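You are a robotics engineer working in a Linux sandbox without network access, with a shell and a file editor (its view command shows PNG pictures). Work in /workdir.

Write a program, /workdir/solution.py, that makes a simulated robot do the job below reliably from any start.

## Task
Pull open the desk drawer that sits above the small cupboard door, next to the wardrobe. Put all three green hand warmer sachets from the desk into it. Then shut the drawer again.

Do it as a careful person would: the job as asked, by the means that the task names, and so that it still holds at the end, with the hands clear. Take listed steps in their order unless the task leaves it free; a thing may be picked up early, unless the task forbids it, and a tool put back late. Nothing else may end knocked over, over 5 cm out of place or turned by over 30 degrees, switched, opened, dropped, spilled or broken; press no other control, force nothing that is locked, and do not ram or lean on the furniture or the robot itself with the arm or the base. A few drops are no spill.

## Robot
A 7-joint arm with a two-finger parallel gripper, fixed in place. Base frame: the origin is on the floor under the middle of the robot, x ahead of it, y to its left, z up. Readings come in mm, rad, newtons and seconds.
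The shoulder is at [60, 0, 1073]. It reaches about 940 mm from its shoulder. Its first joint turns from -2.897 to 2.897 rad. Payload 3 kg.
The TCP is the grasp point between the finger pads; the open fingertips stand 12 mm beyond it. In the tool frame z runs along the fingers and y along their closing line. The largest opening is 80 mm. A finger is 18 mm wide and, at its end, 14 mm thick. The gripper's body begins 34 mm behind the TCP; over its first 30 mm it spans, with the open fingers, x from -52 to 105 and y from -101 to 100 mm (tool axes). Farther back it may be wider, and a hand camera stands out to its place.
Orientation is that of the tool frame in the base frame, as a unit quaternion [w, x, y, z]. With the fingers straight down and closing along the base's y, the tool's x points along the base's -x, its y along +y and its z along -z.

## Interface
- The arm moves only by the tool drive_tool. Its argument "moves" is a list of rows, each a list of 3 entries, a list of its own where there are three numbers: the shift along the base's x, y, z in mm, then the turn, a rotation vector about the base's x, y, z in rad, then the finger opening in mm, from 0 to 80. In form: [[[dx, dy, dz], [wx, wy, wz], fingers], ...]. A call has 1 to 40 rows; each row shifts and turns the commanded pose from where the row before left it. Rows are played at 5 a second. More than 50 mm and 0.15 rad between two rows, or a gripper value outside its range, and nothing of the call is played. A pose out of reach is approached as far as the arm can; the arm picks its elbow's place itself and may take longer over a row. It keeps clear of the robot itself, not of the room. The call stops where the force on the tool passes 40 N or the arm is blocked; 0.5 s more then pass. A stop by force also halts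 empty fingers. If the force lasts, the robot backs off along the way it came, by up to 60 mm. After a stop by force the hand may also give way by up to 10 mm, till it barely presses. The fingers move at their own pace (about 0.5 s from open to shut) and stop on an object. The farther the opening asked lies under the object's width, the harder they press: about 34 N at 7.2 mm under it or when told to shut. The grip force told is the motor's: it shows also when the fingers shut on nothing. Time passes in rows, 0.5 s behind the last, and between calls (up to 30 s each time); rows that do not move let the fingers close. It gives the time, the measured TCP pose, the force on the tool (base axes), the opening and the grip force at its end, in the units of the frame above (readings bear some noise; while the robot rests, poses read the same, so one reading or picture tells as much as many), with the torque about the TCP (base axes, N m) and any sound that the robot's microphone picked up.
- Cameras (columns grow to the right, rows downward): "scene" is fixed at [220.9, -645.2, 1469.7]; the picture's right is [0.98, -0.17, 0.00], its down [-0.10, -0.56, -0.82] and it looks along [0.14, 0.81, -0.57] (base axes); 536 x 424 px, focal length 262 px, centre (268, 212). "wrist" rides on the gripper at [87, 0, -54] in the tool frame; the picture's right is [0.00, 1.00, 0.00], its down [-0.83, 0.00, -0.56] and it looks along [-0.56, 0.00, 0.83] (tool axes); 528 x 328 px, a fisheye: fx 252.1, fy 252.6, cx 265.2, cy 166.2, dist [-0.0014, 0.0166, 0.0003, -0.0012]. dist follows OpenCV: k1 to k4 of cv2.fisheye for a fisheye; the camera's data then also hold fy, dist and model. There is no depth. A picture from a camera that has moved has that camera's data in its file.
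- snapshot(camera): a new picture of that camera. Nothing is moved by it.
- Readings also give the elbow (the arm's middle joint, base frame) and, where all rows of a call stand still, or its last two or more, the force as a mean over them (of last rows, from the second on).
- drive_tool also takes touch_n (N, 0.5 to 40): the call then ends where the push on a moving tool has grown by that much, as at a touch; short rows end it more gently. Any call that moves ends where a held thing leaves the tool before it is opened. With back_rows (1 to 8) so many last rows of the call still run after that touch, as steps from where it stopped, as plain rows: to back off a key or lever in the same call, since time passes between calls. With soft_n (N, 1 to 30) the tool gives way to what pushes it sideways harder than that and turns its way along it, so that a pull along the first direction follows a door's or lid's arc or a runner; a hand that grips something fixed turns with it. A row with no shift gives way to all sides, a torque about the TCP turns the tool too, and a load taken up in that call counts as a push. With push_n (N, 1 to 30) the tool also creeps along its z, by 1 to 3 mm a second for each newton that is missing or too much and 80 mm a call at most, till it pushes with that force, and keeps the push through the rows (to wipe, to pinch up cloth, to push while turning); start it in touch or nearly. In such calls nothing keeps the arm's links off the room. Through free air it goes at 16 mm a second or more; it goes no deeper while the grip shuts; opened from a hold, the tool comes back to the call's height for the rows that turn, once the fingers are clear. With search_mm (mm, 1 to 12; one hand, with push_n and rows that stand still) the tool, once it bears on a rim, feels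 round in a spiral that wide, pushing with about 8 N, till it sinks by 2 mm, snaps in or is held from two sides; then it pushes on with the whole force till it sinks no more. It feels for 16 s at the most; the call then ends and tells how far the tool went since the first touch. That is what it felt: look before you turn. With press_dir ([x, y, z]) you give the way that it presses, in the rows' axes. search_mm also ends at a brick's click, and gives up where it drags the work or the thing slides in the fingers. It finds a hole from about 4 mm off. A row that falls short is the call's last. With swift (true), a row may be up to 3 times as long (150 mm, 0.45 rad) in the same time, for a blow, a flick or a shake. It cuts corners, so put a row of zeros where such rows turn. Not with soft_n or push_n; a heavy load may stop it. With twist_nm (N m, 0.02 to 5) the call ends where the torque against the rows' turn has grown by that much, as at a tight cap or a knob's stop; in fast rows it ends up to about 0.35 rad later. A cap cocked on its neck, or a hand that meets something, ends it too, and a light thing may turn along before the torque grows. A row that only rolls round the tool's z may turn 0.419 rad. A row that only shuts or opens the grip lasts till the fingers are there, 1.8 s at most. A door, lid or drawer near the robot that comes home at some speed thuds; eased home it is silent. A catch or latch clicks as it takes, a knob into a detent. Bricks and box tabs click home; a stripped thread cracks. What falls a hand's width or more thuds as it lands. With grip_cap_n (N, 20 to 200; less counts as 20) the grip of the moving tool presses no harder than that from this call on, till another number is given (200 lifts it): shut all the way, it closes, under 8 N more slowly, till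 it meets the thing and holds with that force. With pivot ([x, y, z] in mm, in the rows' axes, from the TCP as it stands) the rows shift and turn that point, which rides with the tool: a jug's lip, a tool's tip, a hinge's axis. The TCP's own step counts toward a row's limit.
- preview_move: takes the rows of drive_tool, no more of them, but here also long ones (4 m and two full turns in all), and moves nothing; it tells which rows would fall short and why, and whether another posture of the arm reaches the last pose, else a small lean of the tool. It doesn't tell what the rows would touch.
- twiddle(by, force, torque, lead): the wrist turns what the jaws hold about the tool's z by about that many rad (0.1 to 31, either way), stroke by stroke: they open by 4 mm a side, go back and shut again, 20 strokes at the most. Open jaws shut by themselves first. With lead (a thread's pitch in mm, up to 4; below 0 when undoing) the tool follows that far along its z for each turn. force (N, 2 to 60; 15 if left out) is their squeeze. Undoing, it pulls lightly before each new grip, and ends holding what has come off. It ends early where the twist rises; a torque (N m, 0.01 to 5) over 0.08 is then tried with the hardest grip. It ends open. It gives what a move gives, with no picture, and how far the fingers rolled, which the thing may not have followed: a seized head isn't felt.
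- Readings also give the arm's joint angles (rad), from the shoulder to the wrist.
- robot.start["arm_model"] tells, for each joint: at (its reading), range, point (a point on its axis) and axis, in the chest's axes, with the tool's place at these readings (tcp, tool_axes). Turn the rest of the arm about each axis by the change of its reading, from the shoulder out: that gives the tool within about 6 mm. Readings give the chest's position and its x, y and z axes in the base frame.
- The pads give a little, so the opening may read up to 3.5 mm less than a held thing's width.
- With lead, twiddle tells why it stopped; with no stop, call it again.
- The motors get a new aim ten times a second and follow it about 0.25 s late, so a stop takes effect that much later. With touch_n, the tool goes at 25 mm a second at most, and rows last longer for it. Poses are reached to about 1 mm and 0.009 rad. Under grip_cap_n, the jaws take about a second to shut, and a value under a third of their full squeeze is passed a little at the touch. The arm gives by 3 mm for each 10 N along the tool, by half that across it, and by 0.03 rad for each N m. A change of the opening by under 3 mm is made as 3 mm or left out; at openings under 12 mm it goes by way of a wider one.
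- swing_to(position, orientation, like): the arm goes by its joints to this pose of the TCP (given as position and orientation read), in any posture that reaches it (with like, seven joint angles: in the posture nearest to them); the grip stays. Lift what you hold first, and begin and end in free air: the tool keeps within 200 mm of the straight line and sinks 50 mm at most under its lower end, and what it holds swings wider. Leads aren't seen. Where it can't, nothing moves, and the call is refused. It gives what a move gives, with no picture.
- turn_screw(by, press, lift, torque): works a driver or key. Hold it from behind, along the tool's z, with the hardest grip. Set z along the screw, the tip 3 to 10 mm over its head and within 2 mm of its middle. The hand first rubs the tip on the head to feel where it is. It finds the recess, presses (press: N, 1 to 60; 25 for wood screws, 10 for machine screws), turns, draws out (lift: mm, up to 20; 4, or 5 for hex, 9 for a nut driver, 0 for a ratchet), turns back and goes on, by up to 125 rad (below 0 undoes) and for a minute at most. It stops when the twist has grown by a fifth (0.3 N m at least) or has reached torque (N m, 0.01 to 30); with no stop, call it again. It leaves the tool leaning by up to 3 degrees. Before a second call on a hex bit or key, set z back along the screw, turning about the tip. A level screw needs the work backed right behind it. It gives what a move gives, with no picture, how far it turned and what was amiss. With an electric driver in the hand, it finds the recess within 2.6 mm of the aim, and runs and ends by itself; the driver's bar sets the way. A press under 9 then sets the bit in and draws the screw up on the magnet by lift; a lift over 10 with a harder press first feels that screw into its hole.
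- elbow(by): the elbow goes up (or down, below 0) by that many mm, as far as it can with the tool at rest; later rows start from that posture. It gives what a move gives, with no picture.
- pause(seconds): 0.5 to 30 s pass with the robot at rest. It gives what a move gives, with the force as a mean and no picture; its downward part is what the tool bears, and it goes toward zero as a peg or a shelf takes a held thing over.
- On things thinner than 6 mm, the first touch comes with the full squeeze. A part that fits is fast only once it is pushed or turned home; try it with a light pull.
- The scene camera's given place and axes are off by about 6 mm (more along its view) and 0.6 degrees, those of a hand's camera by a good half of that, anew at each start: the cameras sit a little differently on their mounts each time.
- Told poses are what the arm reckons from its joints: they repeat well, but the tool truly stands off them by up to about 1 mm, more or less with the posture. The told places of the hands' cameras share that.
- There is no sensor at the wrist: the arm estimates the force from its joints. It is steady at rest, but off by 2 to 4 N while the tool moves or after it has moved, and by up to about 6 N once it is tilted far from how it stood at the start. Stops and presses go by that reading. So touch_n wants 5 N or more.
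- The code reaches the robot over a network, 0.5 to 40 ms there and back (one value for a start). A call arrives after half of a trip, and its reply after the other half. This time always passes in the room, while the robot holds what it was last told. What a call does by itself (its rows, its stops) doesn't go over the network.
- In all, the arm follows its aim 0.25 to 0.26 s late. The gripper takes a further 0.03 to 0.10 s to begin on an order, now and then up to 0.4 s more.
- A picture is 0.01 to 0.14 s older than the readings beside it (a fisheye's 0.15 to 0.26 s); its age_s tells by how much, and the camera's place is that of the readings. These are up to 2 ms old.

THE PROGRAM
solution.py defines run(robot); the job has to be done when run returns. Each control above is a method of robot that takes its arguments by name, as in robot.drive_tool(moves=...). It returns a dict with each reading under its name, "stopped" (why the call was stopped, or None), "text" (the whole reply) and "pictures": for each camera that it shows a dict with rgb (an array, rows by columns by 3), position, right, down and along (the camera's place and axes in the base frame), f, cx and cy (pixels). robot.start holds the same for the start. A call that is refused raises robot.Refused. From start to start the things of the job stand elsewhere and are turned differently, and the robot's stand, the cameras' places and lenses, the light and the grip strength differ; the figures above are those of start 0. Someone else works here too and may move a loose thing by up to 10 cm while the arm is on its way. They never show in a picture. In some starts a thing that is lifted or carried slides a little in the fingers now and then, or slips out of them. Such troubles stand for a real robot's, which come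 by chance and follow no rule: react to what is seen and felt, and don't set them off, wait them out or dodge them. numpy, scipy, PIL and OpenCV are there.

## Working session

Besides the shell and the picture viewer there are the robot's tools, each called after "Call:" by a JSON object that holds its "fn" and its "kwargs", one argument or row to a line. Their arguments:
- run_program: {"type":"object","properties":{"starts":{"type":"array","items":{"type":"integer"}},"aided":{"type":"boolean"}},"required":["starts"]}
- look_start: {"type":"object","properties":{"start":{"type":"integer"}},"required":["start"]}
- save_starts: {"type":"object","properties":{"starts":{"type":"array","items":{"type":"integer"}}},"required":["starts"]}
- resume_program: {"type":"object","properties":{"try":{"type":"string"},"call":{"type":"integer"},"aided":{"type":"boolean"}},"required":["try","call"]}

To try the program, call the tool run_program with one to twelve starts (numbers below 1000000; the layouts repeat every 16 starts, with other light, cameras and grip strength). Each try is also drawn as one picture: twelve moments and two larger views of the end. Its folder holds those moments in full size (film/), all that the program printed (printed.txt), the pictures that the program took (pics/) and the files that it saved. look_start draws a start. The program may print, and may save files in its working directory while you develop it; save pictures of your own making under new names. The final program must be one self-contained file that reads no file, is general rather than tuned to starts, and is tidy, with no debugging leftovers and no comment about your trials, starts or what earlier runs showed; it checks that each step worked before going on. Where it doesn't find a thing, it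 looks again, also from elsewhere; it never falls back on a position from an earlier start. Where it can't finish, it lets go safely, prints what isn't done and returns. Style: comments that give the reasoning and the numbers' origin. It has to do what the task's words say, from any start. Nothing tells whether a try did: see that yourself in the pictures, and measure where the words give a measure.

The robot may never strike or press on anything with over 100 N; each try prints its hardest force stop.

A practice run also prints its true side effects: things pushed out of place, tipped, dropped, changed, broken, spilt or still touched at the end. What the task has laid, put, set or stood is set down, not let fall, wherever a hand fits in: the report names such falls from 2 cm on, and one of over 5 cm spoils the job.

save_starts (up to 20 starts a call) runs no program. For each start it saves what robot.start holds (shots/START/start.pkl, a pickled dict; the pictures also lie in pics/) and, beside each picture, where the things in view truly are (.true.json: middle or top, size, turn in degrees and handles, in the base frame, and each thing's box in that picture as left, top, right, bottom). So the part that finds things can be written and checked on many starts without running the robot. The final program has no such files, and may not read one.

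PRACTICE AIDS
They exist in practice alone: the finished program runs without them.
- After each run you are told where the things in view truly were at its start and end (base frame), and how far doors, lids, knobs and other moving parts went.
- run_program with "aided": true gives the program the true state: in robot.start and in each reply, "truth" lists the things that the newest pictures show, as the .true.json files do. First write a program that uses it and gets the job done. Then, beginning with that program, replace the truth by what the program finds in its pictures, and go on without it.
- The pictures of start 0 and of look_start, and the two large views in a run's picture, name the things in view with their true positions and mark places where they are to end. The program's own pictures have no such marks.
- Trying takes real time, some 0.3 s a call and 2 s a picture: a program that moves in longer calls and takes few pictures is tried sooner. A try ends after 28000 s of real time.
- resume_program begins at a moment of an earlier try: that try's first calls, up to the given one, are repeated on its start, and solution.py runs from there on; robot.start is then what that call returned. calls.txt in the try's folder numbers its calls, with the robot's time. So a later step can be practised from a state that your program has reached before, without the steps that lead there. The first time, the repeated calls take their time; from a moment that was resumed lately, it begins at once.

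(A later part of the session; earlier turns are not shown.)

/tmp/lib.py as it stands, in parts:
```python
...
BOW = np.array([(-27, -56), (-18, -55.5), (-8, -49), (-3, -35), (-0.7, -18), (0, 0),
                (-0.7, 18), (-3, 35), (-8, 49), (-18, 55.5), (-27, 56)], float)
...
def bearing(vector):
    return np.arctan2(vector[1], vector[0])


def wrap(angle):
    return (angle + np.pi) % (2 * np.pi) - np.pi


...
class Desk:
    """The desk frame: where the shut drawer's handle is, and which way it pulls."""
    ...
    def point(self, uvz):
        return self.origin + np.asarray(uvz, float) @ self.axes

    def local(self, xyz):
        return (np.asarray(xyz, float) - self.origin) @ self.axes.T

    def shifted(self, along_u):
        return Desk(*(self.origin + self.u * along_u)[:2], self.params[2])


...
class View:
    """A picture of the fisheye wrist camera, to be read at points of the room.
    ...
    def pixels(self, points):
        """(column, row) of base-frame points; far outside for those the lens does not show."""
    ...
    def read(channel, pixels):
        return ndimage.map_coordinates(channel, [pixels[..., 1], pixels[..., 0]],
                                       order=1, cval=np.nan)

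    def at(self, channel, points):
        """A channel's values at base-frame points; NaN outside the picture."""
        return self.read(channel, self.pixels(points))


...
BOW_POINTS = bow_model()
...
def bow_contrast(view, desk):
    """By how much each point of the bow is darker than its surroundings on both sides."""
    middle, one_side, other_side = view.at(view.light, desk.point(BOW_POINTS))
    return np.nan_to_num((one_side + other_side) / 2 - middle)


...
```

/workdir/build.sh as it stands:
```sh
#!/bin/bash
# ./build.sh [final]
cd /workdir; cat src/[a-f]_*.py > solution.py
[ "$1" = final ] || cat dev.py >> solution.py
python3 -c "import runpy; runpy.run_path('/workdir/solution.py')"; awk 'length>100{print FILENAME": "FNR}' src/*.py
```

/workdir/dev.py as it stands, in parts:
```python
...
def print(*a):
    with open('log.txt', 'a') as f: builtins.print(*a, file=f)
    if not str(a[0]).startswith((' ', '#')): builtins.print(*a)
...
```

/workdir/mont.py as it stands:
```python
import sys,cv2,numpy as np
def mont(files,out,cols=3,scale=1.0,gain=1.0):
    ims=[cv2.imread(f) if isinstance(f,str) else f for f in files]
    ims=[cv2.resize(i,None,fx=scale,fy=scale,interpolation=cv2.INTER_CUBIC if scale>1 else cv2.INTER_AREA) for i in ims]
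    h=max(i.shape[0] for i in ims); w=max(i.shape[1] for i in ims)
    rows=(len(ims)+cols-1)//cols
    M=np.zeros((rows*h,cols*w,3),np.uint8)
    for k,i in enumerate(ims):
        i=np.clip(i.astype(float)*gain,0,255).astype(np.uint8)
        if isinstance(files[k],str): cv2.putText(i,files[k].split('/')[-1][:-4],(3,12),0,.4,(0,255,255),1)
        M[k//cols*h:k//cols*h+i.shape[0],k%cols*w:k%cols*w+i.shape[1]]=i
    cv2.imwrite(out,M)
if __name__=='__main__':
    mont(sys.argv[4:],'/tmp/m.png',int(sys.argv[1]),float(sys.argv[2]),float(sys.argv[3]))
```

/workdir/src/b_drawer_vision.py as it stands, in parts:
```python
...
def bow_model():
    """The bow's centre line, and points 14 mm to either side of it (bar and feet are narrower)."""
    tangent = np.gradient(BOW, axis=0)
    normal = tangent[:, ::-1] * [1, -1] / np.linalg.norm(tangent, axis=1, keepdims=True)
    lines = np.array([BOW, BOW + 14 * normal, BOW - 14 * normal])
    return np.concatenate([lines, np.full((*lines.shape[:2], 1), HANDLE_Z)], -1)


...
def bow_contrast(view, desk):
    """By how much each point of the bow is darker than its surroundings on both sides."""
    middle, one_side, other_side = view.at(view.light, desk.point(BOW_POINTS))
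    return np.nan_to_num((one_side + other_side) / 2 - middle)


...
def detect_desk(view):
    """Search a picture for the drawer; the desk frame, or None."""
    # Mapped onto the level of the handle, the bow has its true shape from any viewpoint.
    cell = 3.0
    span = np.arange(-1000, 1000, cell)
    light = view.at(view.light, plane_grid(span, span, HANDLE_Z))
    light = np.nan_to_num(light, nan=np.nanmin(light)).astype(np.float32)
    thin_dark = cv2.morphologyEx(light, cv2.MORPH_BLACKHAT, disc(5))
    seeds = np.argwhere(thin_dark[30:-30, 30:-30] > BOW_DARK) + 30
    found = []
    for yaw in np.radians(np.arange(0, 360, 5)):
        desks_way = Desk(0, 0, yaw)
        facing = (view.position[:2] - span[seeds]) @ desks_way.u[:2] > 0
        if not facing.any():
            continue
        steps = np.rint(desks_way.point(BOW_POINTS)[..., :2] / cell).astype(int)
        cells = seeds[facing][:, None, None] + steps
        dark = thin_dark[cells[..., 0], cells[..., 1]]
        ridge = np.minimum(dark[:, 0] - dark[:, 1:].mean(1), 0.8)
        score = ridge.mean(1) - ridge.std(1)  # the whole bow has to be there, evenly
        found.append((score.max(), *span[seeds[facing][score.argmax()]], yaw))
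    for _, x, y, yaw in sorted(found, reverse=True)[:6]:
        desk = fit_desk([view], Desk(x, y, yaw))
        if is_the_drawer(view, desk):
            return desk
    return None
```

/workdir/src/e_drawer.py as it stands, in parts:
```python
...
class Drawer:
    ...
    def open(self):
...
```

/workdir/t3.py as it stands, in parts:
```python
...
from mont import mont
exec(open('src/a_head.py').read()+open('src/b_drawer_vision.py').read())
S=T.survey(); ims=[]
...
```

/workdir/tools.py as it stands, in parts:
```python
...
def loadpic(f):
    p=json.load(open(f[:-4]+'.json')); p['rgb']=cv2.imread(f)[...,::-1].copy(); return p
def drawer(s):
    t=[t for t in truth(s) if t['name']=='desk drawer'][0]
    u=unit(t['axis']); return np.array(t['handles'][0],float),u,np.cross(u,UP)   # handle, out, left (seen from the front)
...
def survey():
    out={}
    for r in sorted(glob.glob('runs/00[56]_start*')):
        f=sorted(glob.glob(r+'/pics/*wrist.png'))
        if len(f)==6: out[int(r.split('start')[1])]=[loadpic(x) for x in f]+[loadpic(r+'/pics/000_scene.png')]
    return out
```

View /workdir/runs/009_start38/film.png

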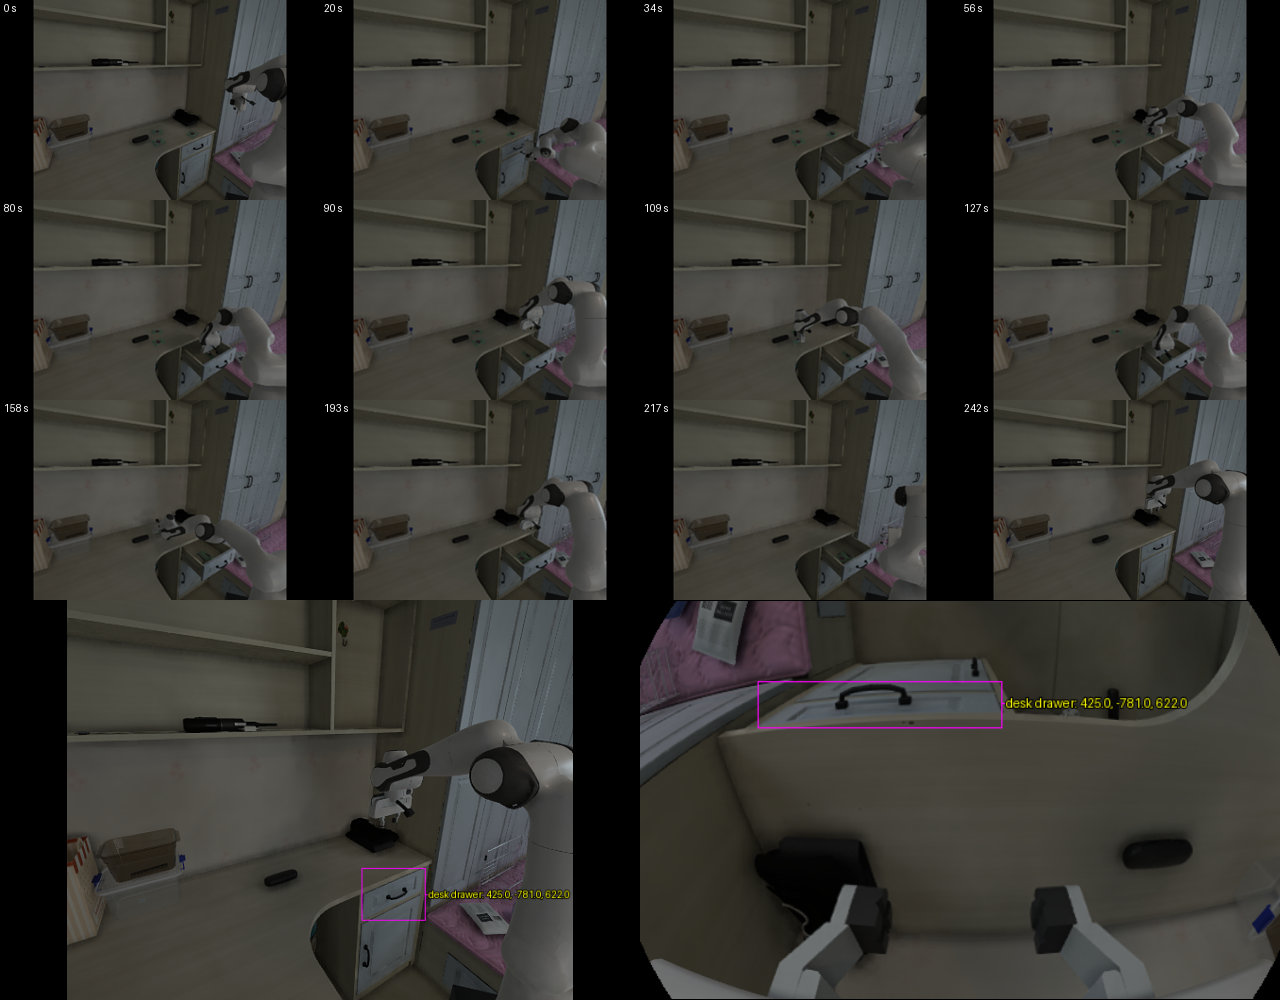

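```bash
cd /workdir && grep -E ' (feel_front|take_handle|slide_to|go_beside|shut|release_handle|square_up|leave) |sight' runs/009_start38/log.txt | cut -c1-140; ls runs/009_start38/pics/*wrist.png | xargs -n1 basename | cut -c1-3 | tr '\n' ' '
```

```text
  t15.0 go_beside p [ 50.2 -79.6 900.1] F [-4.  0.  0.] g 49.9 q [-2.14  0.8   0.55  1.8   1.25  1.14 -0.79]  
  t16.2 go_beside p [ 49.9 -79.8 789.2] F [-4.  1. -1.] g 49.9 q [-2.07  1.05  0.47  1.65  1.22  1.14 -0.89]  
# sight -0.25 0.0
  t18.6 go_beside p [ 50.1 -80.4 644.5] F [-4.  0.  0.] g 49.9 q [-1.99  1.43  0.41  1.31  1.14  1.16 -0.94]  
  t20.0 feel_front p [ 11.9   0.  638.7] F [-3. -0. -1.] g 49.9 q [-1.93  1.42  0.48  1.43  1.24  1.03 -1.05]  
  t22.4 feel_front p [-15.1   0.2 638.7] F [-3.  1.  0.] g 49.9 q [-1.87  1.45  0.49  1.34  1.24  1.01 -1.  ] stopped in row 9: the force on
  t23.1 take_handle p [ -3.7  -0.2 638.6] F [-4.  1.  1.] g 49.9 q [-1.89  1.45  0.49  1.36  1.23  1.03 -1.  ]  
  t24.3 take_handle p [ -4.   -0.  639.4] F [-4.  1.  2.] g 10.9 q [-1.89  1.45  0.49  1.36  1.23  1.03 -1.  ]  
  t29.2 slide_to p [253.2  -0.7 639.1] F [-7. -2.  1.] g 10.9 q [-2.24  1.18  0.28  1.93  1.13  1.21 -1.31]  
  t30.6 release_handle p [253.3  -0.7 639.2] F [-4.  1.  1.] g 49.9 q [-2.24  1.18  0.28  1.93  1.13  1.21 -1.31]  
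  t32.1 go_beside p [306.9 -79.9 643.7] F [-4.  1.  1.] g 49.9 q [-2.29  1.19  0.19  1.77  1.02  1.36 -1.22]  
  t33.4 go_beside p [307.8 -78.5 791. ] F [-3.  1. -1.] g 49.9 q [-2.34  0.78  0.23  2.08  1.07  1.41 -1.13]  
# sight 257.8686661118389 257.24475651827925
  t35.8 go_beside p [306.4 -80.5 900. ] F [-3.  1.  0.] g 49.9 q [-2.38  0.5   0.27  2.2   1.09  1.5  -1.  ]  
  t37.8 leave p [ 50.1 -80.2 899.4] F [-3.  1.  1.] g 49.9 q [-2.04  0.78  0.44  1.78  1.32  1.21 -0.8 ]  
  t41.3 leave p [ 90.  -20.1 960.2] F [-0. -1.  0.] g 49.9 q [-1.46  0.26  0.13  2.02 -0.04  0.85 -0.52]  
  t43.2 leave p [  20.3  151.1 1079.4] F [-1. -0.  0.] g 49.9 q [-1.24  0.14  0.22  1.88 -0.03  1.13 -0.22]  
  t216.6 go_beside p [306.3 -80.2 900.8] F [-5.  2.  1.] g 49.9 q [-1.78  0.51 -0.36  2.18  1.27  1.74 -1.08]  
  t217.8 go_beside p [307.9 -80.6 789.9] F [-3.  0.  2.] g 49.9 q [-1.81  0.81 -0.31  2.04  1.32  1.73 -1.23]  
# sight 257.8686661118389 257.24475651827925
  t220.4 go_beside p [307.4 -79.7 643.5] F [-5.  1. -1.] g 49.9 q [-1.87  1.21 -0.23  1.74  1.38  1.68 -1.31]  
  t222.1 take_handle p [253.2  -0.3 639.4] F [-2.  0.  1.] g 49.9 q [-1.77  1.15 -0.14  1.92  1.48  1.57 -1.4 ]  
  t223.1 take_handle p [253.2  -0.4 639. ] F [-3.  0.  1.] g 10.9 q [-1.77  1.15 -0.14  1.92  1.48  1.57 -1.4 ]  
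  t227.8 slide_to p [  3.    0.3 639.2] F [-9.  1.  1.] g 10.9 q [-1.56  1.34  0.04  1.38  1.68  1.33 -1.05]  
  t230.1 shut p [ -4.    0.4 639.3] F [-3.  1.  0.] g 10.9 q [-1.55  1.35  0.05  1.35  1.68  1.32 -1.04] stopped in row 7: the force on the 
  t231.1 release_handle p [ -4.1   0.1 639.6] F [-4.  1.  1.] g 49.9 q [-1.54  1.35  0.04  1.36  1.68  1.31 -1.04]  
  t232.6 go_beside p [ 50.4 -79.4 643.9] F [-4.  2.  0.] g 49.9 q [-1.65  1.38 -0.03  1.28  1.59  1.43 -0.98]  
  t234.1 go_beside p [ 49.7 -80.2 789.8] F [-4. -0. -0.] g 49.9 q [-1.65  0.98 -0.03  1.62  1.57  1.44 -0.93]  
# sight -7.881333888161096 0.00020719501172727917
  t236.3 go_beside p [ 49.9 -80.1 899.7] F [-3.  2.  0.] g 49.9 q [-1.64  0.72 -0.04  1.78  1.55  1.44 -0.82]  
  t237.1 leave p [ 49.6 -80.3 899.9] F [-3.  2.  1.] g 49.9 q [-1.64  0.72 -0.04  1.78  1.55  1.44 -0.82]  
  t240.6 leave p [ 90.5 -21.4 960.3] F [-1. -0.  0.] g 49.9 q [-1.    0.28 -0.35  2.02  0.14  0.86 -0.65]  
  t242.4 leave p [  20.5  150.8 1079.7] F [-0. -0.  0.] g 49.9 q [-0.78  0.14 -0.26  1.88  0.04  1.14 -0.26]  
000 003 008 015 029 037 041 051 055 064 068 072 076 086 090 098 103 106 110 119 124 132 137 140 143 146 150 157 168 
```

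```bash
cd /workdir && cat src/[a-f]_*.py > /tmp/lib.py && cat > t7.py <<'P'
import runpy,sys; from tools import *; import mont
G=runpy.run_path('/tmp/lib.py'); globals().update(G)
desk=Desk(272.7646345,-624.93600735,2.3547294).shifted(-4.13)
ims=[]
for n,tr in ((15,0),(168,0),(29,257.2),(157,257.2)):
    p=loadpic('runs/009_start38/pics/%03d_wrist.png'%n); v=View(p)
    print(desk.local(v.position).round(1),p.get('age_s'))
    M=np.array([[bow_contrast(v,Desk(*desk.point([tr+o,a,0])[:2],desk.yaw)).mean() for o in np.arange(-10,11,2.)] for a in np.arange(-9,10,3.)])
    print(M.round(2))
    im=np.clip(p['rgb'][...,::-1]*1.5,0,255).astype(np.uint8); im=cv2.resize(im[:, :300],None,fx=2,fy=2)
    for q in v.pixels(desk.shifted(tr).point(BOW_POINTS[0])): cv2.circle(im,tuple((q*2).round().astype(int).tolist()),2,(0,0,255),-1)
    ims.append(im[:560])
mont.mont(ims,'/tmp/m.png',4,0.6)
P
python3 t7.py | head -18
```

```text
[146.4 -40.  806.3] 0.171
[[-0.05  0.29  0.7   0.91  0.95  0.97  1.05  0.91  0.42 -0.01 -0.21]
 [ 0.09  0.48  1.01  1.2   1.21  1.17  1.23  1.14  0.61  0.02 -0.18]
 [ 0.18  0.63  1.27  1.32  1.21  1.18  1.23  1.36  0.94  0.19 -0.06]
 [ 0.27  0.61  1.18  1.3   1.24  1.24  1.31  1.41  1.    0.24 -0.03]
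 [ 0.13  0.38  0.94  1.15  1.14  1.09  1.1   1.14  0.67  0.01 -0.27]
 [ 0.15  0.4   0.85  1.09  1.12  1.13  1.06  0.82  0.45 -0.01 -0.24]
 [-0.05  0.2   0.57  0.75  0.81  0.69  0.55  0.45  0.23 -0.19 -0.46]]
[141.9 -41.  806.4] 0.179
[[-0.05  0.27  0.74  0.92  0.97  0.99  0.95  0.76  0.43  0.02 -0.23]
 [ 0.11  0.46  0.94  1.16  1.19  1.15  1.16  1.12  0.61  0.03 -0.19]
 [ 0.29  0.65  1.18  1.29  1.25  1.18  1.23  1.32  0.96  0.19 -0.08]
 [ 0.32  0.69  1.21  1.36  1.31  1.29  1.3   1.35  0.98  0.22 -0.04]
 [ 0.17  0.44  0.98  1.21  1.18  1.13  1.13  1.12  0.67  0.04 -0.27]
 [ 0.18  0.44  0.92  1.14  1.16  1.11  1.09  0.88  0.42 -0.07 -0.31]
 [-0.05  0.22  0.57  0.77  0.78  0.65  0.55  0.43  0.18 -0.24 -0.46]]
[399.2 -39.3 807.3] 0.155
[[-0.07  0.24  0.8   1.02  1.04  1.04  1.07  0.97  0.53 -0.   -0.26]
```

View /tmp/m.png

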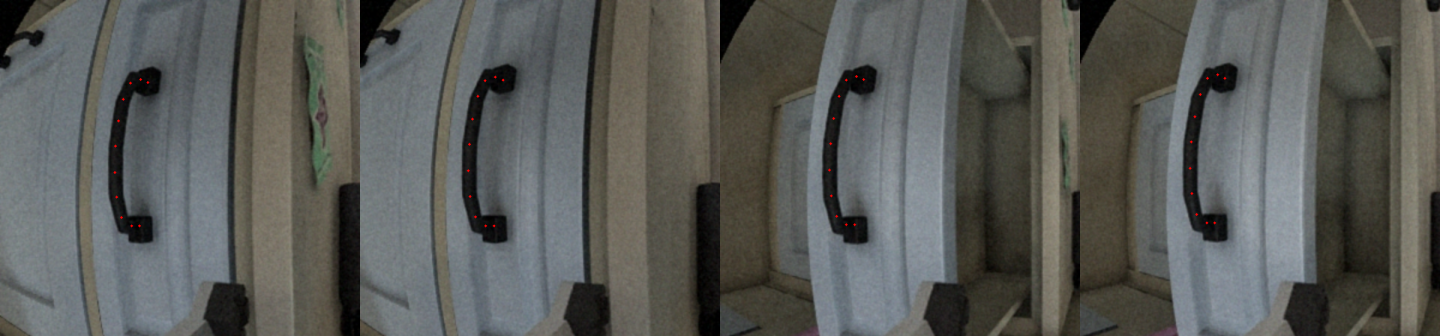

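```bash
cd /workdir && python3 - <<'P'
s=open('src/b_drawer_vision.py').read()
s=s.replace('''    """The bow's centre line, and points 14 mm to either side of it (bar and feet are narrower)."""''',
'''    """Five lines along the bow: three that span the bar's width, two that run just beside it."""''')
s=s.replace("lines = np.array([BOW, BOW + 14 * normal, BOW - 14 * normal])","lines = np.array([BOW + offset * normal for offset in (0, -4.5, 4.5, -14, 14)])")
s=s.replace('''    middle, one_side, other_side = view.at(view.light, desk.point(BOW_POINTS))
    return np.nan_to_num((one_side + other_side) / 2 - middle)''','''    light = view.at(view.light, desk.point(BOW_POINTS))
    return np.nan_to_num(light[3:].mean(0) - light[:3].mean(0))''')
s=s.replace("dark[:, 0] - dark[:, 1:].mean(1)","dark[:, 0] - dark[:, 3:].mean(1)")
open('src/b_drawer_vision.py','w').write(s)
P
cat src/[a-f]_*.py > /tmp/lib.py; python3 t7.py | awk 'NR%8==5'
cat > t2b.py <<'P'
import runpy,sys; from tools import *
G=runpy.run_path('/tmp/lib.py'); globals().update(G)
for s,P in survey().items():
    h,u,_=drawer(s%16); T=Desk(h[0],h[1],bearing(u)); print(s,end=' ')
    for p in P[:4]:
        v=View(p); d=detect_desk(v)
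        print('None' if d is None else '(%.0f %.0f %.1f q%.2f)'%(*T.local(d.origin)[:2],np.degrees(wrap(d.yaw-T.yaw)),np.quantile(bow_contrast(v,d),.2)),end=' ')
    print()
P
python3 t2b.py
```

```text
 [ 0.44  0.7   0.98  1.02  1.16  1.32  1.18  1.06  0.84  0.42  0.14]
 [ 0.44  0.73  1.01  1.06  1.16  1.32  1.18  1.04  0.81  0.39  0.12]
 [ 0.41  0.62  0.96  1.1   1.17  1.33  1.22  1.04  0.84  0.43  0.13]
 [ 0.45  0.65  0.98  1.13  1.17  1.31  1.27  1.09  0.93  0.52  0.14]
16 (6 -1 -0.6 q0.52) (-15 1 1.7 q0.73) (10 -12 0.3 q0.74) (-1 -8 -0.1 q0.84) 
18 None (0 1 -0.7 q0.82) (0 -1 -0.2 q0.91) (-2 -1 0.1 q0.82) 
21 (5 -4 -0.6 q0.67) (5 -2 -0.8 q0.72) (4 -3 -0.5 q0.75) (-0 -3 0.4 q0.75) 
22 (0 0 0.3 q0.85) (6 -2 -0.6 q0.84) (-7 12 -0.1 q0.88) (-0 -1 -0.1 q0.98) 
25 None (-1 5 -0.4 q0.77) (-4 8 -0.5 q0.82) (-5 -1 -0.0 q0.86) 
26 (4 5 -0.1 q0.84) (12 8 0.0 q0.76) (1 -4 -1.2 q0.84) (4 1 0.2 q0.81) 
27 (5 -8 -0.1 q0.86) (8 -6 -0.5 q0.73) (6 -7 -0.7 q0.72) (1 -7 0.4 q0.79) 
17 (4 6 -0.9 q0.77) (6 8 0.3 q0.80) (7 -0 -0.1 q0.88) (3 0 -0.3 q0.98) 
19 (4 7 -0.6 q0.72) (3 5 -0.2 q0.81) (1 -3 -0.8 q0.80) (0 -2 -0.3 q0.92) 
29 (-1 3 -0.3 q0.84) (1 5 -0.4 q0.93) (0 -0 -0.4 q0.83) (-0 1 -0.6 q0.95) 
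```

```bash
cd /workdir && P=runs/009_start38/pics; python3 mont.py 4 0.75 1.6 $P/{051,064,068,086,098,103,110,119,124,132,137,146}_wrist.png
```

```text
(no output)
```

View /tmp/m.png

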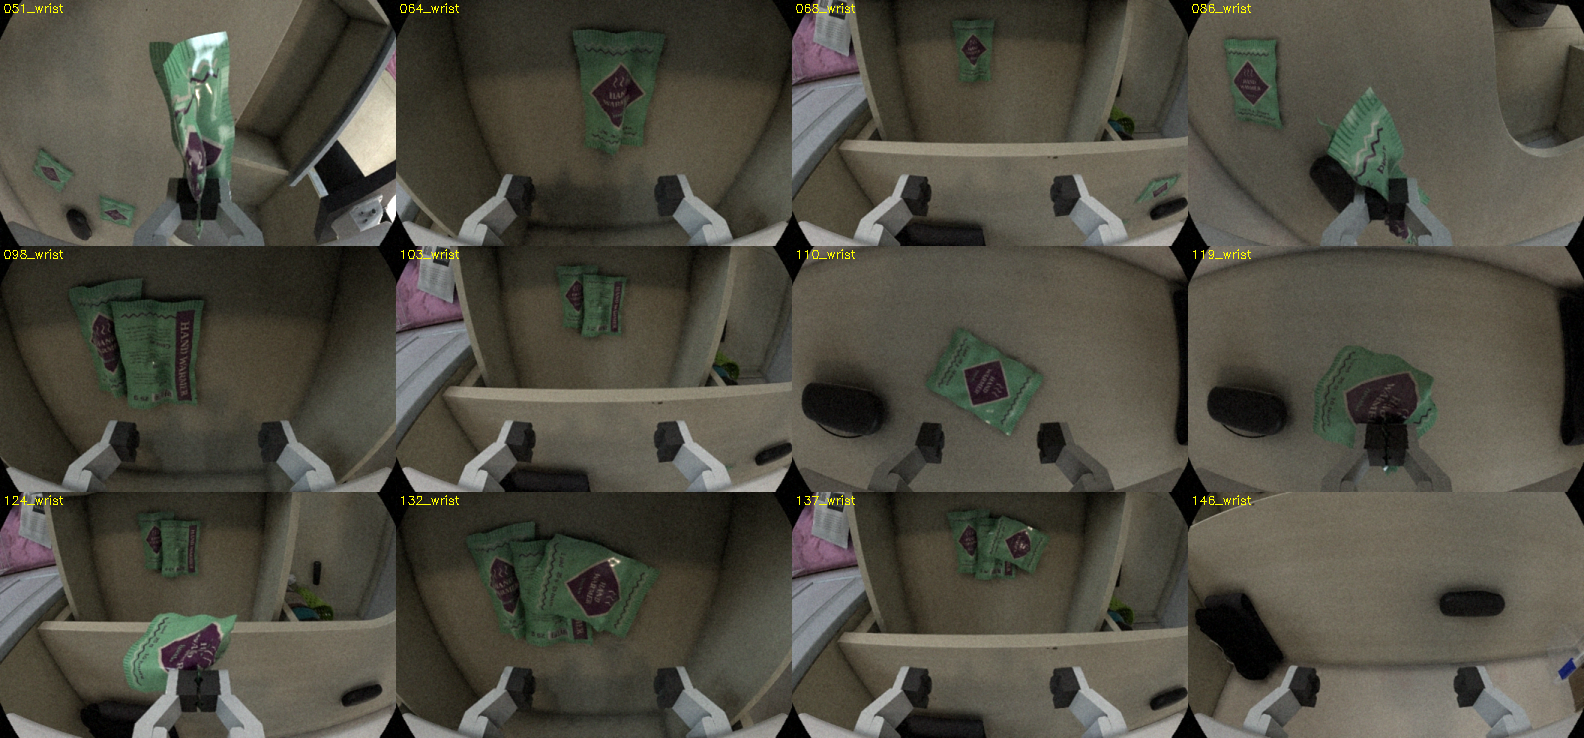

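```bash
cd /workdir && ./build.sh && cat > rep.sh <<'P'
#!/bin/bash
# summary of the runs with this number
for d in /workdir/runs/$1_start*; do echo "== $(basename $d)"; grep -vE '^  t|^# sachets|^# free True|^# holds True' $d/log.txt | cut -c1-130 | sed 's/^# //' | awk '/^plan/{p=$0;next}{if(p)print p;p="";print}' | tr '\n' '|' | sed -E 's/([0-9]\.[0-9])[0-9]+/\1/g; s/  +/ /g'; echo; grep -E '^  t' $d/log.txt | grep -E 'stopped|sound|hear' | grep -vE ' (feel_front|pick|shut) .*force on the tool ch' | cut -c1-220; done
P
chmod +x rep.sh
```

```text
(no output)
```

Call:
{"fn": "run_program", "kwargs": {
  "starts": [41,42,45,32]
}}

```text
start 41: the program ran to its end; ended at 231 s after 146 calls; force stops 0; side effects: none; picture: runs/010_start41/film.png
truly, at the start (base frame, mm): desk drawer middle [390.0, -746.0, 622.0], slid to 0.0 (shut 0.0, open 360.0); hand warmer sachet middle [622.0, -445.0, 763.0], turned -29.0 degrees; hand warmer sachet middle [722.0, -248.0, 763.0], turned -115.0 degrees; hand warmer sachet middle [791.0, -507.0, 763.0], turned -175.0 degrees
truly, at the end (base frame, mm): desk drawer middle [390.0, -746.0, 622.0], slid to -0.0 (shut 0.0, open 360.0)
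truly, parts that move: desk drawer slides from 0 (shut) to 360 (open) mm: 0 at the start, 0 to 256.6 on the way, -0 at the end; desk cupboard door turns from 0 (shut) to 88 (open) degrees: 0 at the start, 0 to 0 on the way, 0 at the end; outer box latch turns from 0 (shut) to 100 (open) degrees: -0 at the start, -0 to -0 on the way, -0 at the end

start 42: the program ran to its end; ended at 276 s after 163 calls; force stops 1, the hardest at 40 N; side effects: none; picture: runs/010_start42/film.png
truly, at the start (base frame, mm): desk drawer middle [746.0, 390.0, 622.0], slid to 0.0 (shut 0.0, open 360.0); hand warmer sachet middle [745.0, 441.0, 763.0], turned 136.0 degrees; hand warmer sachet middle [411.0, 518.0, 763.0], turned -134.0 degrees; hand warmer sachet middle [668.0, 644.0, 763.0], turned 16.0 degrees
truly, at the end (base frame, mm): desk drawer middle [746.0, 390.0, 622.0], slid to -0.0 (shut 0.0, open 360.0)
truly, parts that move: desk drawer slides from 0 (shut) to 360 (open) mm: 0 at the start, 0 to 256 on the way, -0 at the end; desk cupboard door turns from 0 (shut) to 88 (open) degrees: 0 at the start, 0 to 0 on the way, 0 at the end
Trying again: the sachet did not come up.

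start 45: the program ran to its end; ended at 242 s after 147 calls; force stops 0; side effects: none; picture: runs/010_start45/film.png
truly, at the start (base frame, mm): desk drawer middle [604.0, 249.0, 622.0], slid to 0.0 (shut 0.0, open 360.0); hand warmer sachet middle [425.0, 332.0, 763.0], turned 147.0 degrees; hand warmer sachet middle [264.0, 587.0, 763.0], turned 32.0 degrees; hand warmer sachet middle [558.0, 608.0, 763.0], turned -170.0 degrees; black joggers middle [796.0, 268.0, 824.0], its own corners (two of the hem, then the upper outer ends) [[788.0, 150.0, 837.0], [770.0, 135.0, 839.0], [864.0, 356.0, 820.0], [866.0, 336.0, 827.0]], the middle of its top edge [764.0, 408.0, 806.0], 23% lying open
truly, at the end (base frame, mm): desk drawer middle [604.0, 249.0, 622.0], slid to -0.0 (shut 0.0, open 360.0)
truly, parts that move: desk drawer slides from 0 (shut) to 360 (open) mm: 0 at the start, 0 to 225.8 on the way, -0 at the end; desk cupboard door turns from 0 (shut) to 88 (open) degrees: 0 at the start, 0 to 0 on the way, 0 at the end

start 32: the program ran to its end; ended at 243 s after 146 calls; force stops 0; side effects: none; picture: runs/010_start32/film.png
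truly, at the start (base frame, mm): desk drawer middle [604.0, 390.0, 622.0], slid to 0.0 (shut 0.0, open 360.0); hand warmer sachet middle [389.0, 441.0, 763.0], turned -80.0 degrees; hand warmer sachet middle [62.0, 786.0, 763.0], turned -21.0 degrees; hand warmer sachet middle [442.0, 772.0, 763.0], turned 174.0 degrees
truly, at the end (base frame, mm): desk drawer middle [604.0, 390.0, 622.0], slid to -0.0 (shut 0.0, open 360.0)
truly, parts that move: desk drawer slides from 0 (shut) to 360 (open) mm: 0 at the start, 0 to 241.3 on the way, -0 at the end; desk cupboard door turns from 0 (shut) to 88 (open) degrees: 0 at the start, 0 to 0 on the way, 0 at the end; outer box latch turns from 0 (shut) to 100 (open) degrees: -0 at the start, -0 to -0 on the way, -0 at the end
```

```bash
cd /workdir; ./rep.sh 010
```

```text
== 010_start32
desk [451.5 239.9 3.9 ] room 266.4|sight -2.0 0.0|felt 0.4|sight 240.6 241.4|plan [-102. 187.] off [-7. -5.] skew -0 roll 0.7 tilt 0 stretch 482 dark 0|stowed 1 film 0.4|plan [-365. 383.] off [ 7. -3.] skew -16 roll -3.2 tilt 36 stretch 675 dark 0|stowed 2 film 1.0|plan [-104. 660.] off [ 7. -3.] skew 0 roll -2.7 tilt 12 stretch 656 dark 0|stowed 3 film 1.8|sight 241.1 241.4|sight 0.1 0.0|
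== 010_start41
desk [ 238.1 -598.2 2.3] room 480.2|sight 7.0 0.0|felt 3.7|sight 256.7 256.5|plan [-168. 374.] off [-2. -8.] skew -0 roll 1.4 tilt 0 stretch 637 dark 0|stowed 1 film 0.6|plan [-327. 457.] off [8. 1.] skew 30 roll -2.7 tilt 36 stretch 707 dark 6|stowed 2 film 1.1|plan [-104. 589.] off [-8. 3.] skew 0 roll 0.0 tilt 0 stretch 638 dark 0|stowed 3 film 1.3|sight 256.4 256.5|sight 0.2 0.0|
== 010_start42
desk [592.6 236.1 3.9] room 445.1|sight 2.5 0.0|felt -2.6|sight 256.5 255.6|plan [-250. 39.] off [17. 16.] skew -76 roll -2.0 tilt 36 stretch 674 dark 3|stowed 1 film 0.7|plan [-70. 330.] off [0. 8.] skew 0 roll -1.3 tilt 0 stretch 548 dark 0|holds False 0.0|Trying again: the sachet did not come up.|plan [-114. 243.] off [0. 8.] skew 0 roll -1.5 tilt 0 stretch 580 dark 0|stowed 2 film 1.3|plan [-338. 234.] off [20. 0.] skew -61 roll -3.1 tilt 36 stretch 688 dark 0|stowed 3 film 1.5|sight 256.5 255.6|sight 0.0 0.0|
  t137.9 pick p [-115.6  251.3  775.3] F [-1. -0.  2.] g 1.8 q [ 0.86  0.77 -0.01  1.73  0.01  0.63 -1.52] stopped in row 1: the force on the tool passed its limit at 40 N (the readings are from af 
== 010_start45
desk [454.9 97.0 3.9 ] room 248.1|sight 11.5 0.0|felt 2.1|sight 225.6 225.7|plan [-150. 187.] off [-8. 2.] skew 0 roll -0.2 tilt 0 stretch 426 dark 0|stowed 1 film 0.6|plan [-218. 479.] off [8. 2.] skew -89 roll 0.6 tilt 24 stretch 612 dark 0|stowed 2 film 1.4|plan [-433. 289.] off [20. -3.] skew -46 roll -3.2 tilt 36 stretch 591 dark 0|stowed 3 film 1.7|sight 224.9 225.7|sight -0.3 0.2|
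  t228.1 shut p [ -2.9  -0.3 639.2] F [9. 4. 1.] g 11.0 q [ 1.7  -1.65 -2.4   2.22  0.14  0.55 -0.83]  ['heard: click']
```

```bash
cd /workdir && grep -B8 -A6 'passed its limit' runs/010_start42/log.txt | cut -c1-150; grep -n -B1 -A1 'passed its limit' runs/010_start42/calls.txt | cut -c1-400; awk '/sight|desk/ || (/^  t/ && !/ (pick|carry|lay_down|hover|next_pinch|clear_hand|look_in_drawer) /)' runs/010_start45/log.txt | cut -c1-130
```

```text
# sachets [(array([-339.,  231.]), True), (array([-114.,  241.]), True)]
# plan [-114.  241.] off [0. 8.] skew 0 roll -1.51 tilt 0 stretch 580 dark 0
  t129.7 hover p [-114.9  249.4  884.7] F [0. 0. 0.] g 52.9 q [ 0.86  0.56 -0.02  1.77  0.01  0.81 -1.52]  
# sachets [(array([-349.,  236.]), False), (array([-114.,  243.]), True)]
# plan [-114.  243.] off [0. 8.] skew 0 roll -1.51 tilt 0 stretch 580 dark 0
  t132.3 pick p [-113.2  250.1  797.2] F [-0.  0.  1.] g 52.9 q [ 0.87  0.72 -0.02  1.76  0.02  0.66 -1.52]  
  t134.5 pick p [-115.1  251.1  775.2] F [-1. -0.  1.] g 52.9 q [ 0.86  0.77 -0.01  1.74  0.01  0.63 -1.53] stopped in row 8: the force on the tool ch
  t135.6 pick p [-115.4  251.3  774.6] F [-0. -1.  8.] g 52.8 q [ 0.86  0.77 -0.01  1.73  0.01  0.63 -1.52]  
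  t137.9 pick p [-115.6  251.3  775.3] F [-1. -0.  2.] g 1.8 q [ 0.86  0.77 -0.01  1.73  0.01  0.63 -1.52] stopped in row 1: the force on the tool pas
  t139.0 pick p [-115.7  251.1  794.5] F [-0.  0. -2.] g 1.8 q [ 0.86  0.73 -0.01  1.74  0.01  0.66 -1.52]  
  t140.7 pick p [-114.4  250.7  895.1] F [ 1. -0. -2.] g 1.8 q [ 0.84  0.55  0.01  1.77 -0.01  0.83 -1.51]  
# holds True 1.8
  t146.7 carry p [ 60.6  52.1 894.9] F [ 0. -1. -1.] g 1.8 q [ 0.89  0.19 -0.41  2.36  0.12  0.61 -0.4 ]  
# holds True 1.8
  t149.2 lay_down p [ 60.2  51.6 789.8] F [ 0. -0.  0.] g 1.8 q [ 0.81  0.46 -0.29  2.33  0.34  0.39 -0.56]  
  t0.0 __init__ p [ 437.  211. 1064.] F  g 80.0 q [ 0.48 -0.34  0.03  2.45  0.01  1.03  0.5 ]  
  t1.7 turn_to p [ 322.1  146.3 1072.9] F  g 80.0 q [ 0.56 -0.82 -0.05  2.78 -0.04  1.18  0.04]  
  t4.5 turn_to p [ 359.1   14.6 1073.1] F  g 80.0 q [ 0.28 -0.84 -0.21  2.78 -0.16  1.2   0.14]  
  t6.5 find_desk p [375.9  16.7 900. ] F  g 80.0 q [ 0.43 -0.39 -0.46  2.97 -0.34  0.56 -0.49]  
# desk [454.93119257  97.0683072    3.9271594 ] room 248.19383783483983
  t8.7 approach p [110.  -40.3 960.3] F [-1.  1. -0.] g 80.0 q [ 0.43 -0.5  -0.5   2.84 -0.33  0.78 -0.57]  
  t12.3 approach p [ 49.2 -80.1 900.3] F [-3.  3. -1.] g 49.9 q [ 0.42  0.56 -0.9   2.41  1.44  1.91 -1.2 ]  
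  t13.0 go_beside p [ 50.1 -79.4 900.6] F [-1.  3. -0.] g 49.9 q [ 0.42  0.55 -0.9   2.42  1.44  1.91 -1.19]  
  t14.3 go_beside p [ 50.3 -79.9 789. ] F [-1.  2. -0.] g 49.9 q [ 0.28  0.88 -0.7   2.27  1.57  1.96 -1.37]  
# sight 11.5 0.0
  t16.8 go_beside p [ 50.  -80.3 644.3] F [-0.  2.  0.] g 49.9 q [ 0.14  1.26 -0.53  1.97  1.7   1.93 -1.45]  
  t18.1 feel_front p [ 12.   -0.1 639. ] F [ 1.  3. -1.] g 49.9 q [ 0.25  1.2  -0.43  2.12  1.79  1.84 -1.52]  
  t20.3 feel_front p [ -8.8  -0.  639. ] F [-1.  2. -0.] g 49.9 q [ 0.26  1.19 -0.4   2.1   1.82  1.82 -1.48] stopped in row 8: th
  t21.0 take_handle p [ -3.9  -0.  639.3] F [-1.  2. -1.] g 49.9 q [ 0.25  1.19 -0.41  2.11  1.81  1.82 -1.5 ]  
  t21.9 take_handle p [ -3.6  -0.2 638.9] F [-0.  2. -1.] g 11.0 q [ 0.25  1.19 -0.41  2.1   1.81  1.83 -1.5 ]  
  t26.5 slide_to p [222.1   0.2 639.1] F [-3.  0. -2.] g 11.0 q [-0.02  1.36 -0.6   2.17  1.41  2.   -1.85]  
  t27.4 release_handle p [222.8   0.3 639.2] F [-1.  2. -1.] g 49.9 q [-0.02  1.36 -0.6   2.17  1.41  2.   -1.85]  
  t28.9 go_beside p [275.3 -80.5 644.9] F [-1.  2. -1.] g 49.9 q [-0.17  1.42 -0.7   1.94  1.32  2.08 -1.76]  
  t30.2 go_beside p [275.7 -79.7 790. ] F [-2.  2. -2.] g 49.9 q [ 0.    1.11 -0.93  2.23  1.15  2.18 -1.75]  
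# sight 225.66081606699692 225.77913242159497
  t32.5 go_beside p [276.7 -80.  900.1] F [-0.  3. -0.] g 49.9 q [ 0.16  0.89 -1.18  2.35  1.    2.26 -1.66]  
  t34.3 leave p [ 49.5 -80.3 900.2] F [ 1.  2. -1.] g 49.9 q [ 0.61  0.75 -1.1   2.4   1.55  2.12 -1.22]  
  t37.8 leave p [ 91.5 -20.  959.8] F [1. 2. 1.] g 49.9 q [ 1.96  1.27 -1.91  2.74  1.16  1.42 -1.59]  
  t39.5 leave p [  20.   150.8 1079.7] F [ 0.  0. -0.] g 49.9 q [ 2.24  1.65 -2.22  2.56  1.05  1.97 -1.19]  
  t45.0 square_up p [  20.1  150.7 1079.6] F [1. 0. 0.] g 49.9 q [ 0.59 -0.7   0.01  2.69  0.    1.15 -0.17]  
  t210.2 approach p [109.6 -38.4 959.6] F [-0.  1.  1.] g 79.5 q [ 1.19 -1.26 -1.24  2.74 -1.14  1.41  0.02]  
  t213.7 approach p [ 50.4 -83.2 900.4] F [-2.  2. -0.] g 49.6 q [ 1.18 -1.48 -1.92  2.54 -0.19  0.8  -0.13]  
  t215.5 go_beside p [275.5 -79.1 900.1] F [-0.  2.  0.] g 49.6 q [ 0.63 -1.32 -1.92  2.5  -0.2   1.38 -0.29]  
  t216.6 go_beside p [276.  -80.3 789.1] F [-1.  3. -0.] g 49.6 q [ 0.8  -1.41 -2.17  2.35 -0.34  1.32 -0.41]  
# sight 224.91081606699692 225.77913242159497
  t219.2 go_beside p [275.2 -79.7 644.1] F [1. 3. 1.] g 49.6 q [ 1.07 -1.54 -2.42  2.06 -0.35  1.24 -0.64]  
  t220.7 take_handle p [222.3  -0.6 639.5] F [ 0.  2. -0.] g 49.6 q [ 1.02 -1.54 -2.53  2.29 -0.44  1.02 -0.62]  
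  t221.8 take_handle p [222.6  -0.6 639.3] F [0. 3. 0.] g 11.0 q [ 1.02 -1.54 -2.53  2.29 -0.44  1.02 -0.62]  
  t226.2 slide_to p [  3.6  -0.4 639.5] F [-7.  2. -1.] g 11.0 q [ 1.56 -1.75 -2.41  2.23 -0.17  0.56 -0.62]  
  t228.1 shut p [ -2.9  -0.3 639.2] F [9. 4. 1.] g 11.0 q [ 1.7  -1.65 -2.4   2.22  0.14  0.55 -0.83]  ['heard: click']
  t229.4 release_handle p [ -2.9  -0.3 639.3] F [-1.  1.  0.] g 49.9 q [ 1.7  -1.65 -2.4   2.22  0.14  0.55 -0.83]  
  t230.9 go_beside p [ 47.6 -80.7 644.5] F [-1.  3.  0.] g 49.9 q [ 1.69 -1.52 -2.4   2.08  0.19  0.8  -0.82]  
  t232.2 go_beside p [ 49.9 -78.3 789.9] F [-1.  2. -0.] g 49.9 q [ 1.51 -1.25 -2.18  2.4   0.28  0.78 -0.69]  
# sight -0.33918393300307415 0.2827235025793562
  t234.4 go_beside p [ 50.5 -80.3 900.2] F [-1.  3. -0.] g 49.9 q [ 1.33 -1.09 -1.92  2.53  0.39  0.84 -0.57]  
  t235.2 leave p [ 50.6 -80.7 899.8] F [-1.  3. -0.] g 49.9 q [ 1.33 -1.1  -1.92  2.53  0.39  0.84 -0.57]  
  t238.7 leave p [ 88.9 -20.6 959.6] F [1. 1. 0.] g 49.9 q [ 0.73 -0.58 -0.74  2.83 -0.53  0.83 -0.34]  
  t240.6 leave p [  20.5  150.4 1080.8] F [-1.  1.  0.] g 49.9 q [ 0.97 -0.74 -0.33  2.68 -0.24  1.18  0.02]  
  t241.9 square_up p [  20.5  151.  1081.1] F [-1.  1.  1.] g 49.9 q [ 0.6  -0.7   0.    2.69  0.01  1.16 -0.2 ]  
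```

```bash
cd /workdir && cat > pics.py <<'P'
# python3 pics.py RUNPREFIX kind[,kind] [last|all] [cols scale]  -> montage of the looks of that kind
import sys,glob,cv2,numpy as np,mont
kinds=sys.argv[2].split(','); mode=sys.argv[3] if len(sys.argv)>3 else 'last'
ims=[]
for d in sorted(glob.glob('runs/%s*'%sys.argv[1])):
    L=[l.split()[1] for l in open(d+'/log.txt') if l.startswith('# ') and l.split()[1] in('sight','sachets','holds','free','stowed')]
    F=sorted(glob.glob(d+'/pics/*wrist.png'))[-len(L):]
    sel=[(k,f) for k,f in zip(L,F) if k in kinds]
    if mode=='last': sel=sel[-1:]
    for k,f in sel:
        im=cv2.imread(f); im=np.clip(im*(95/im.mean()),0,255).astype(np.uint8)
        cv2.putText(im,'%s %s %s'%(d.split('start')[1],k,f[-13:-10]),(3,20),0,.7,(0,255,255),2); ims.append(im)
mont.mont(ims,'/tmp/m.png',int(sys.argv[4]) if len(sys.argv)>4 else 4,float(sys.argv[5]) if len(sys.argv)>5 else .6)
P
python3 pics.py 010 stowed all 6 0.5
```

```text
(no output)
```

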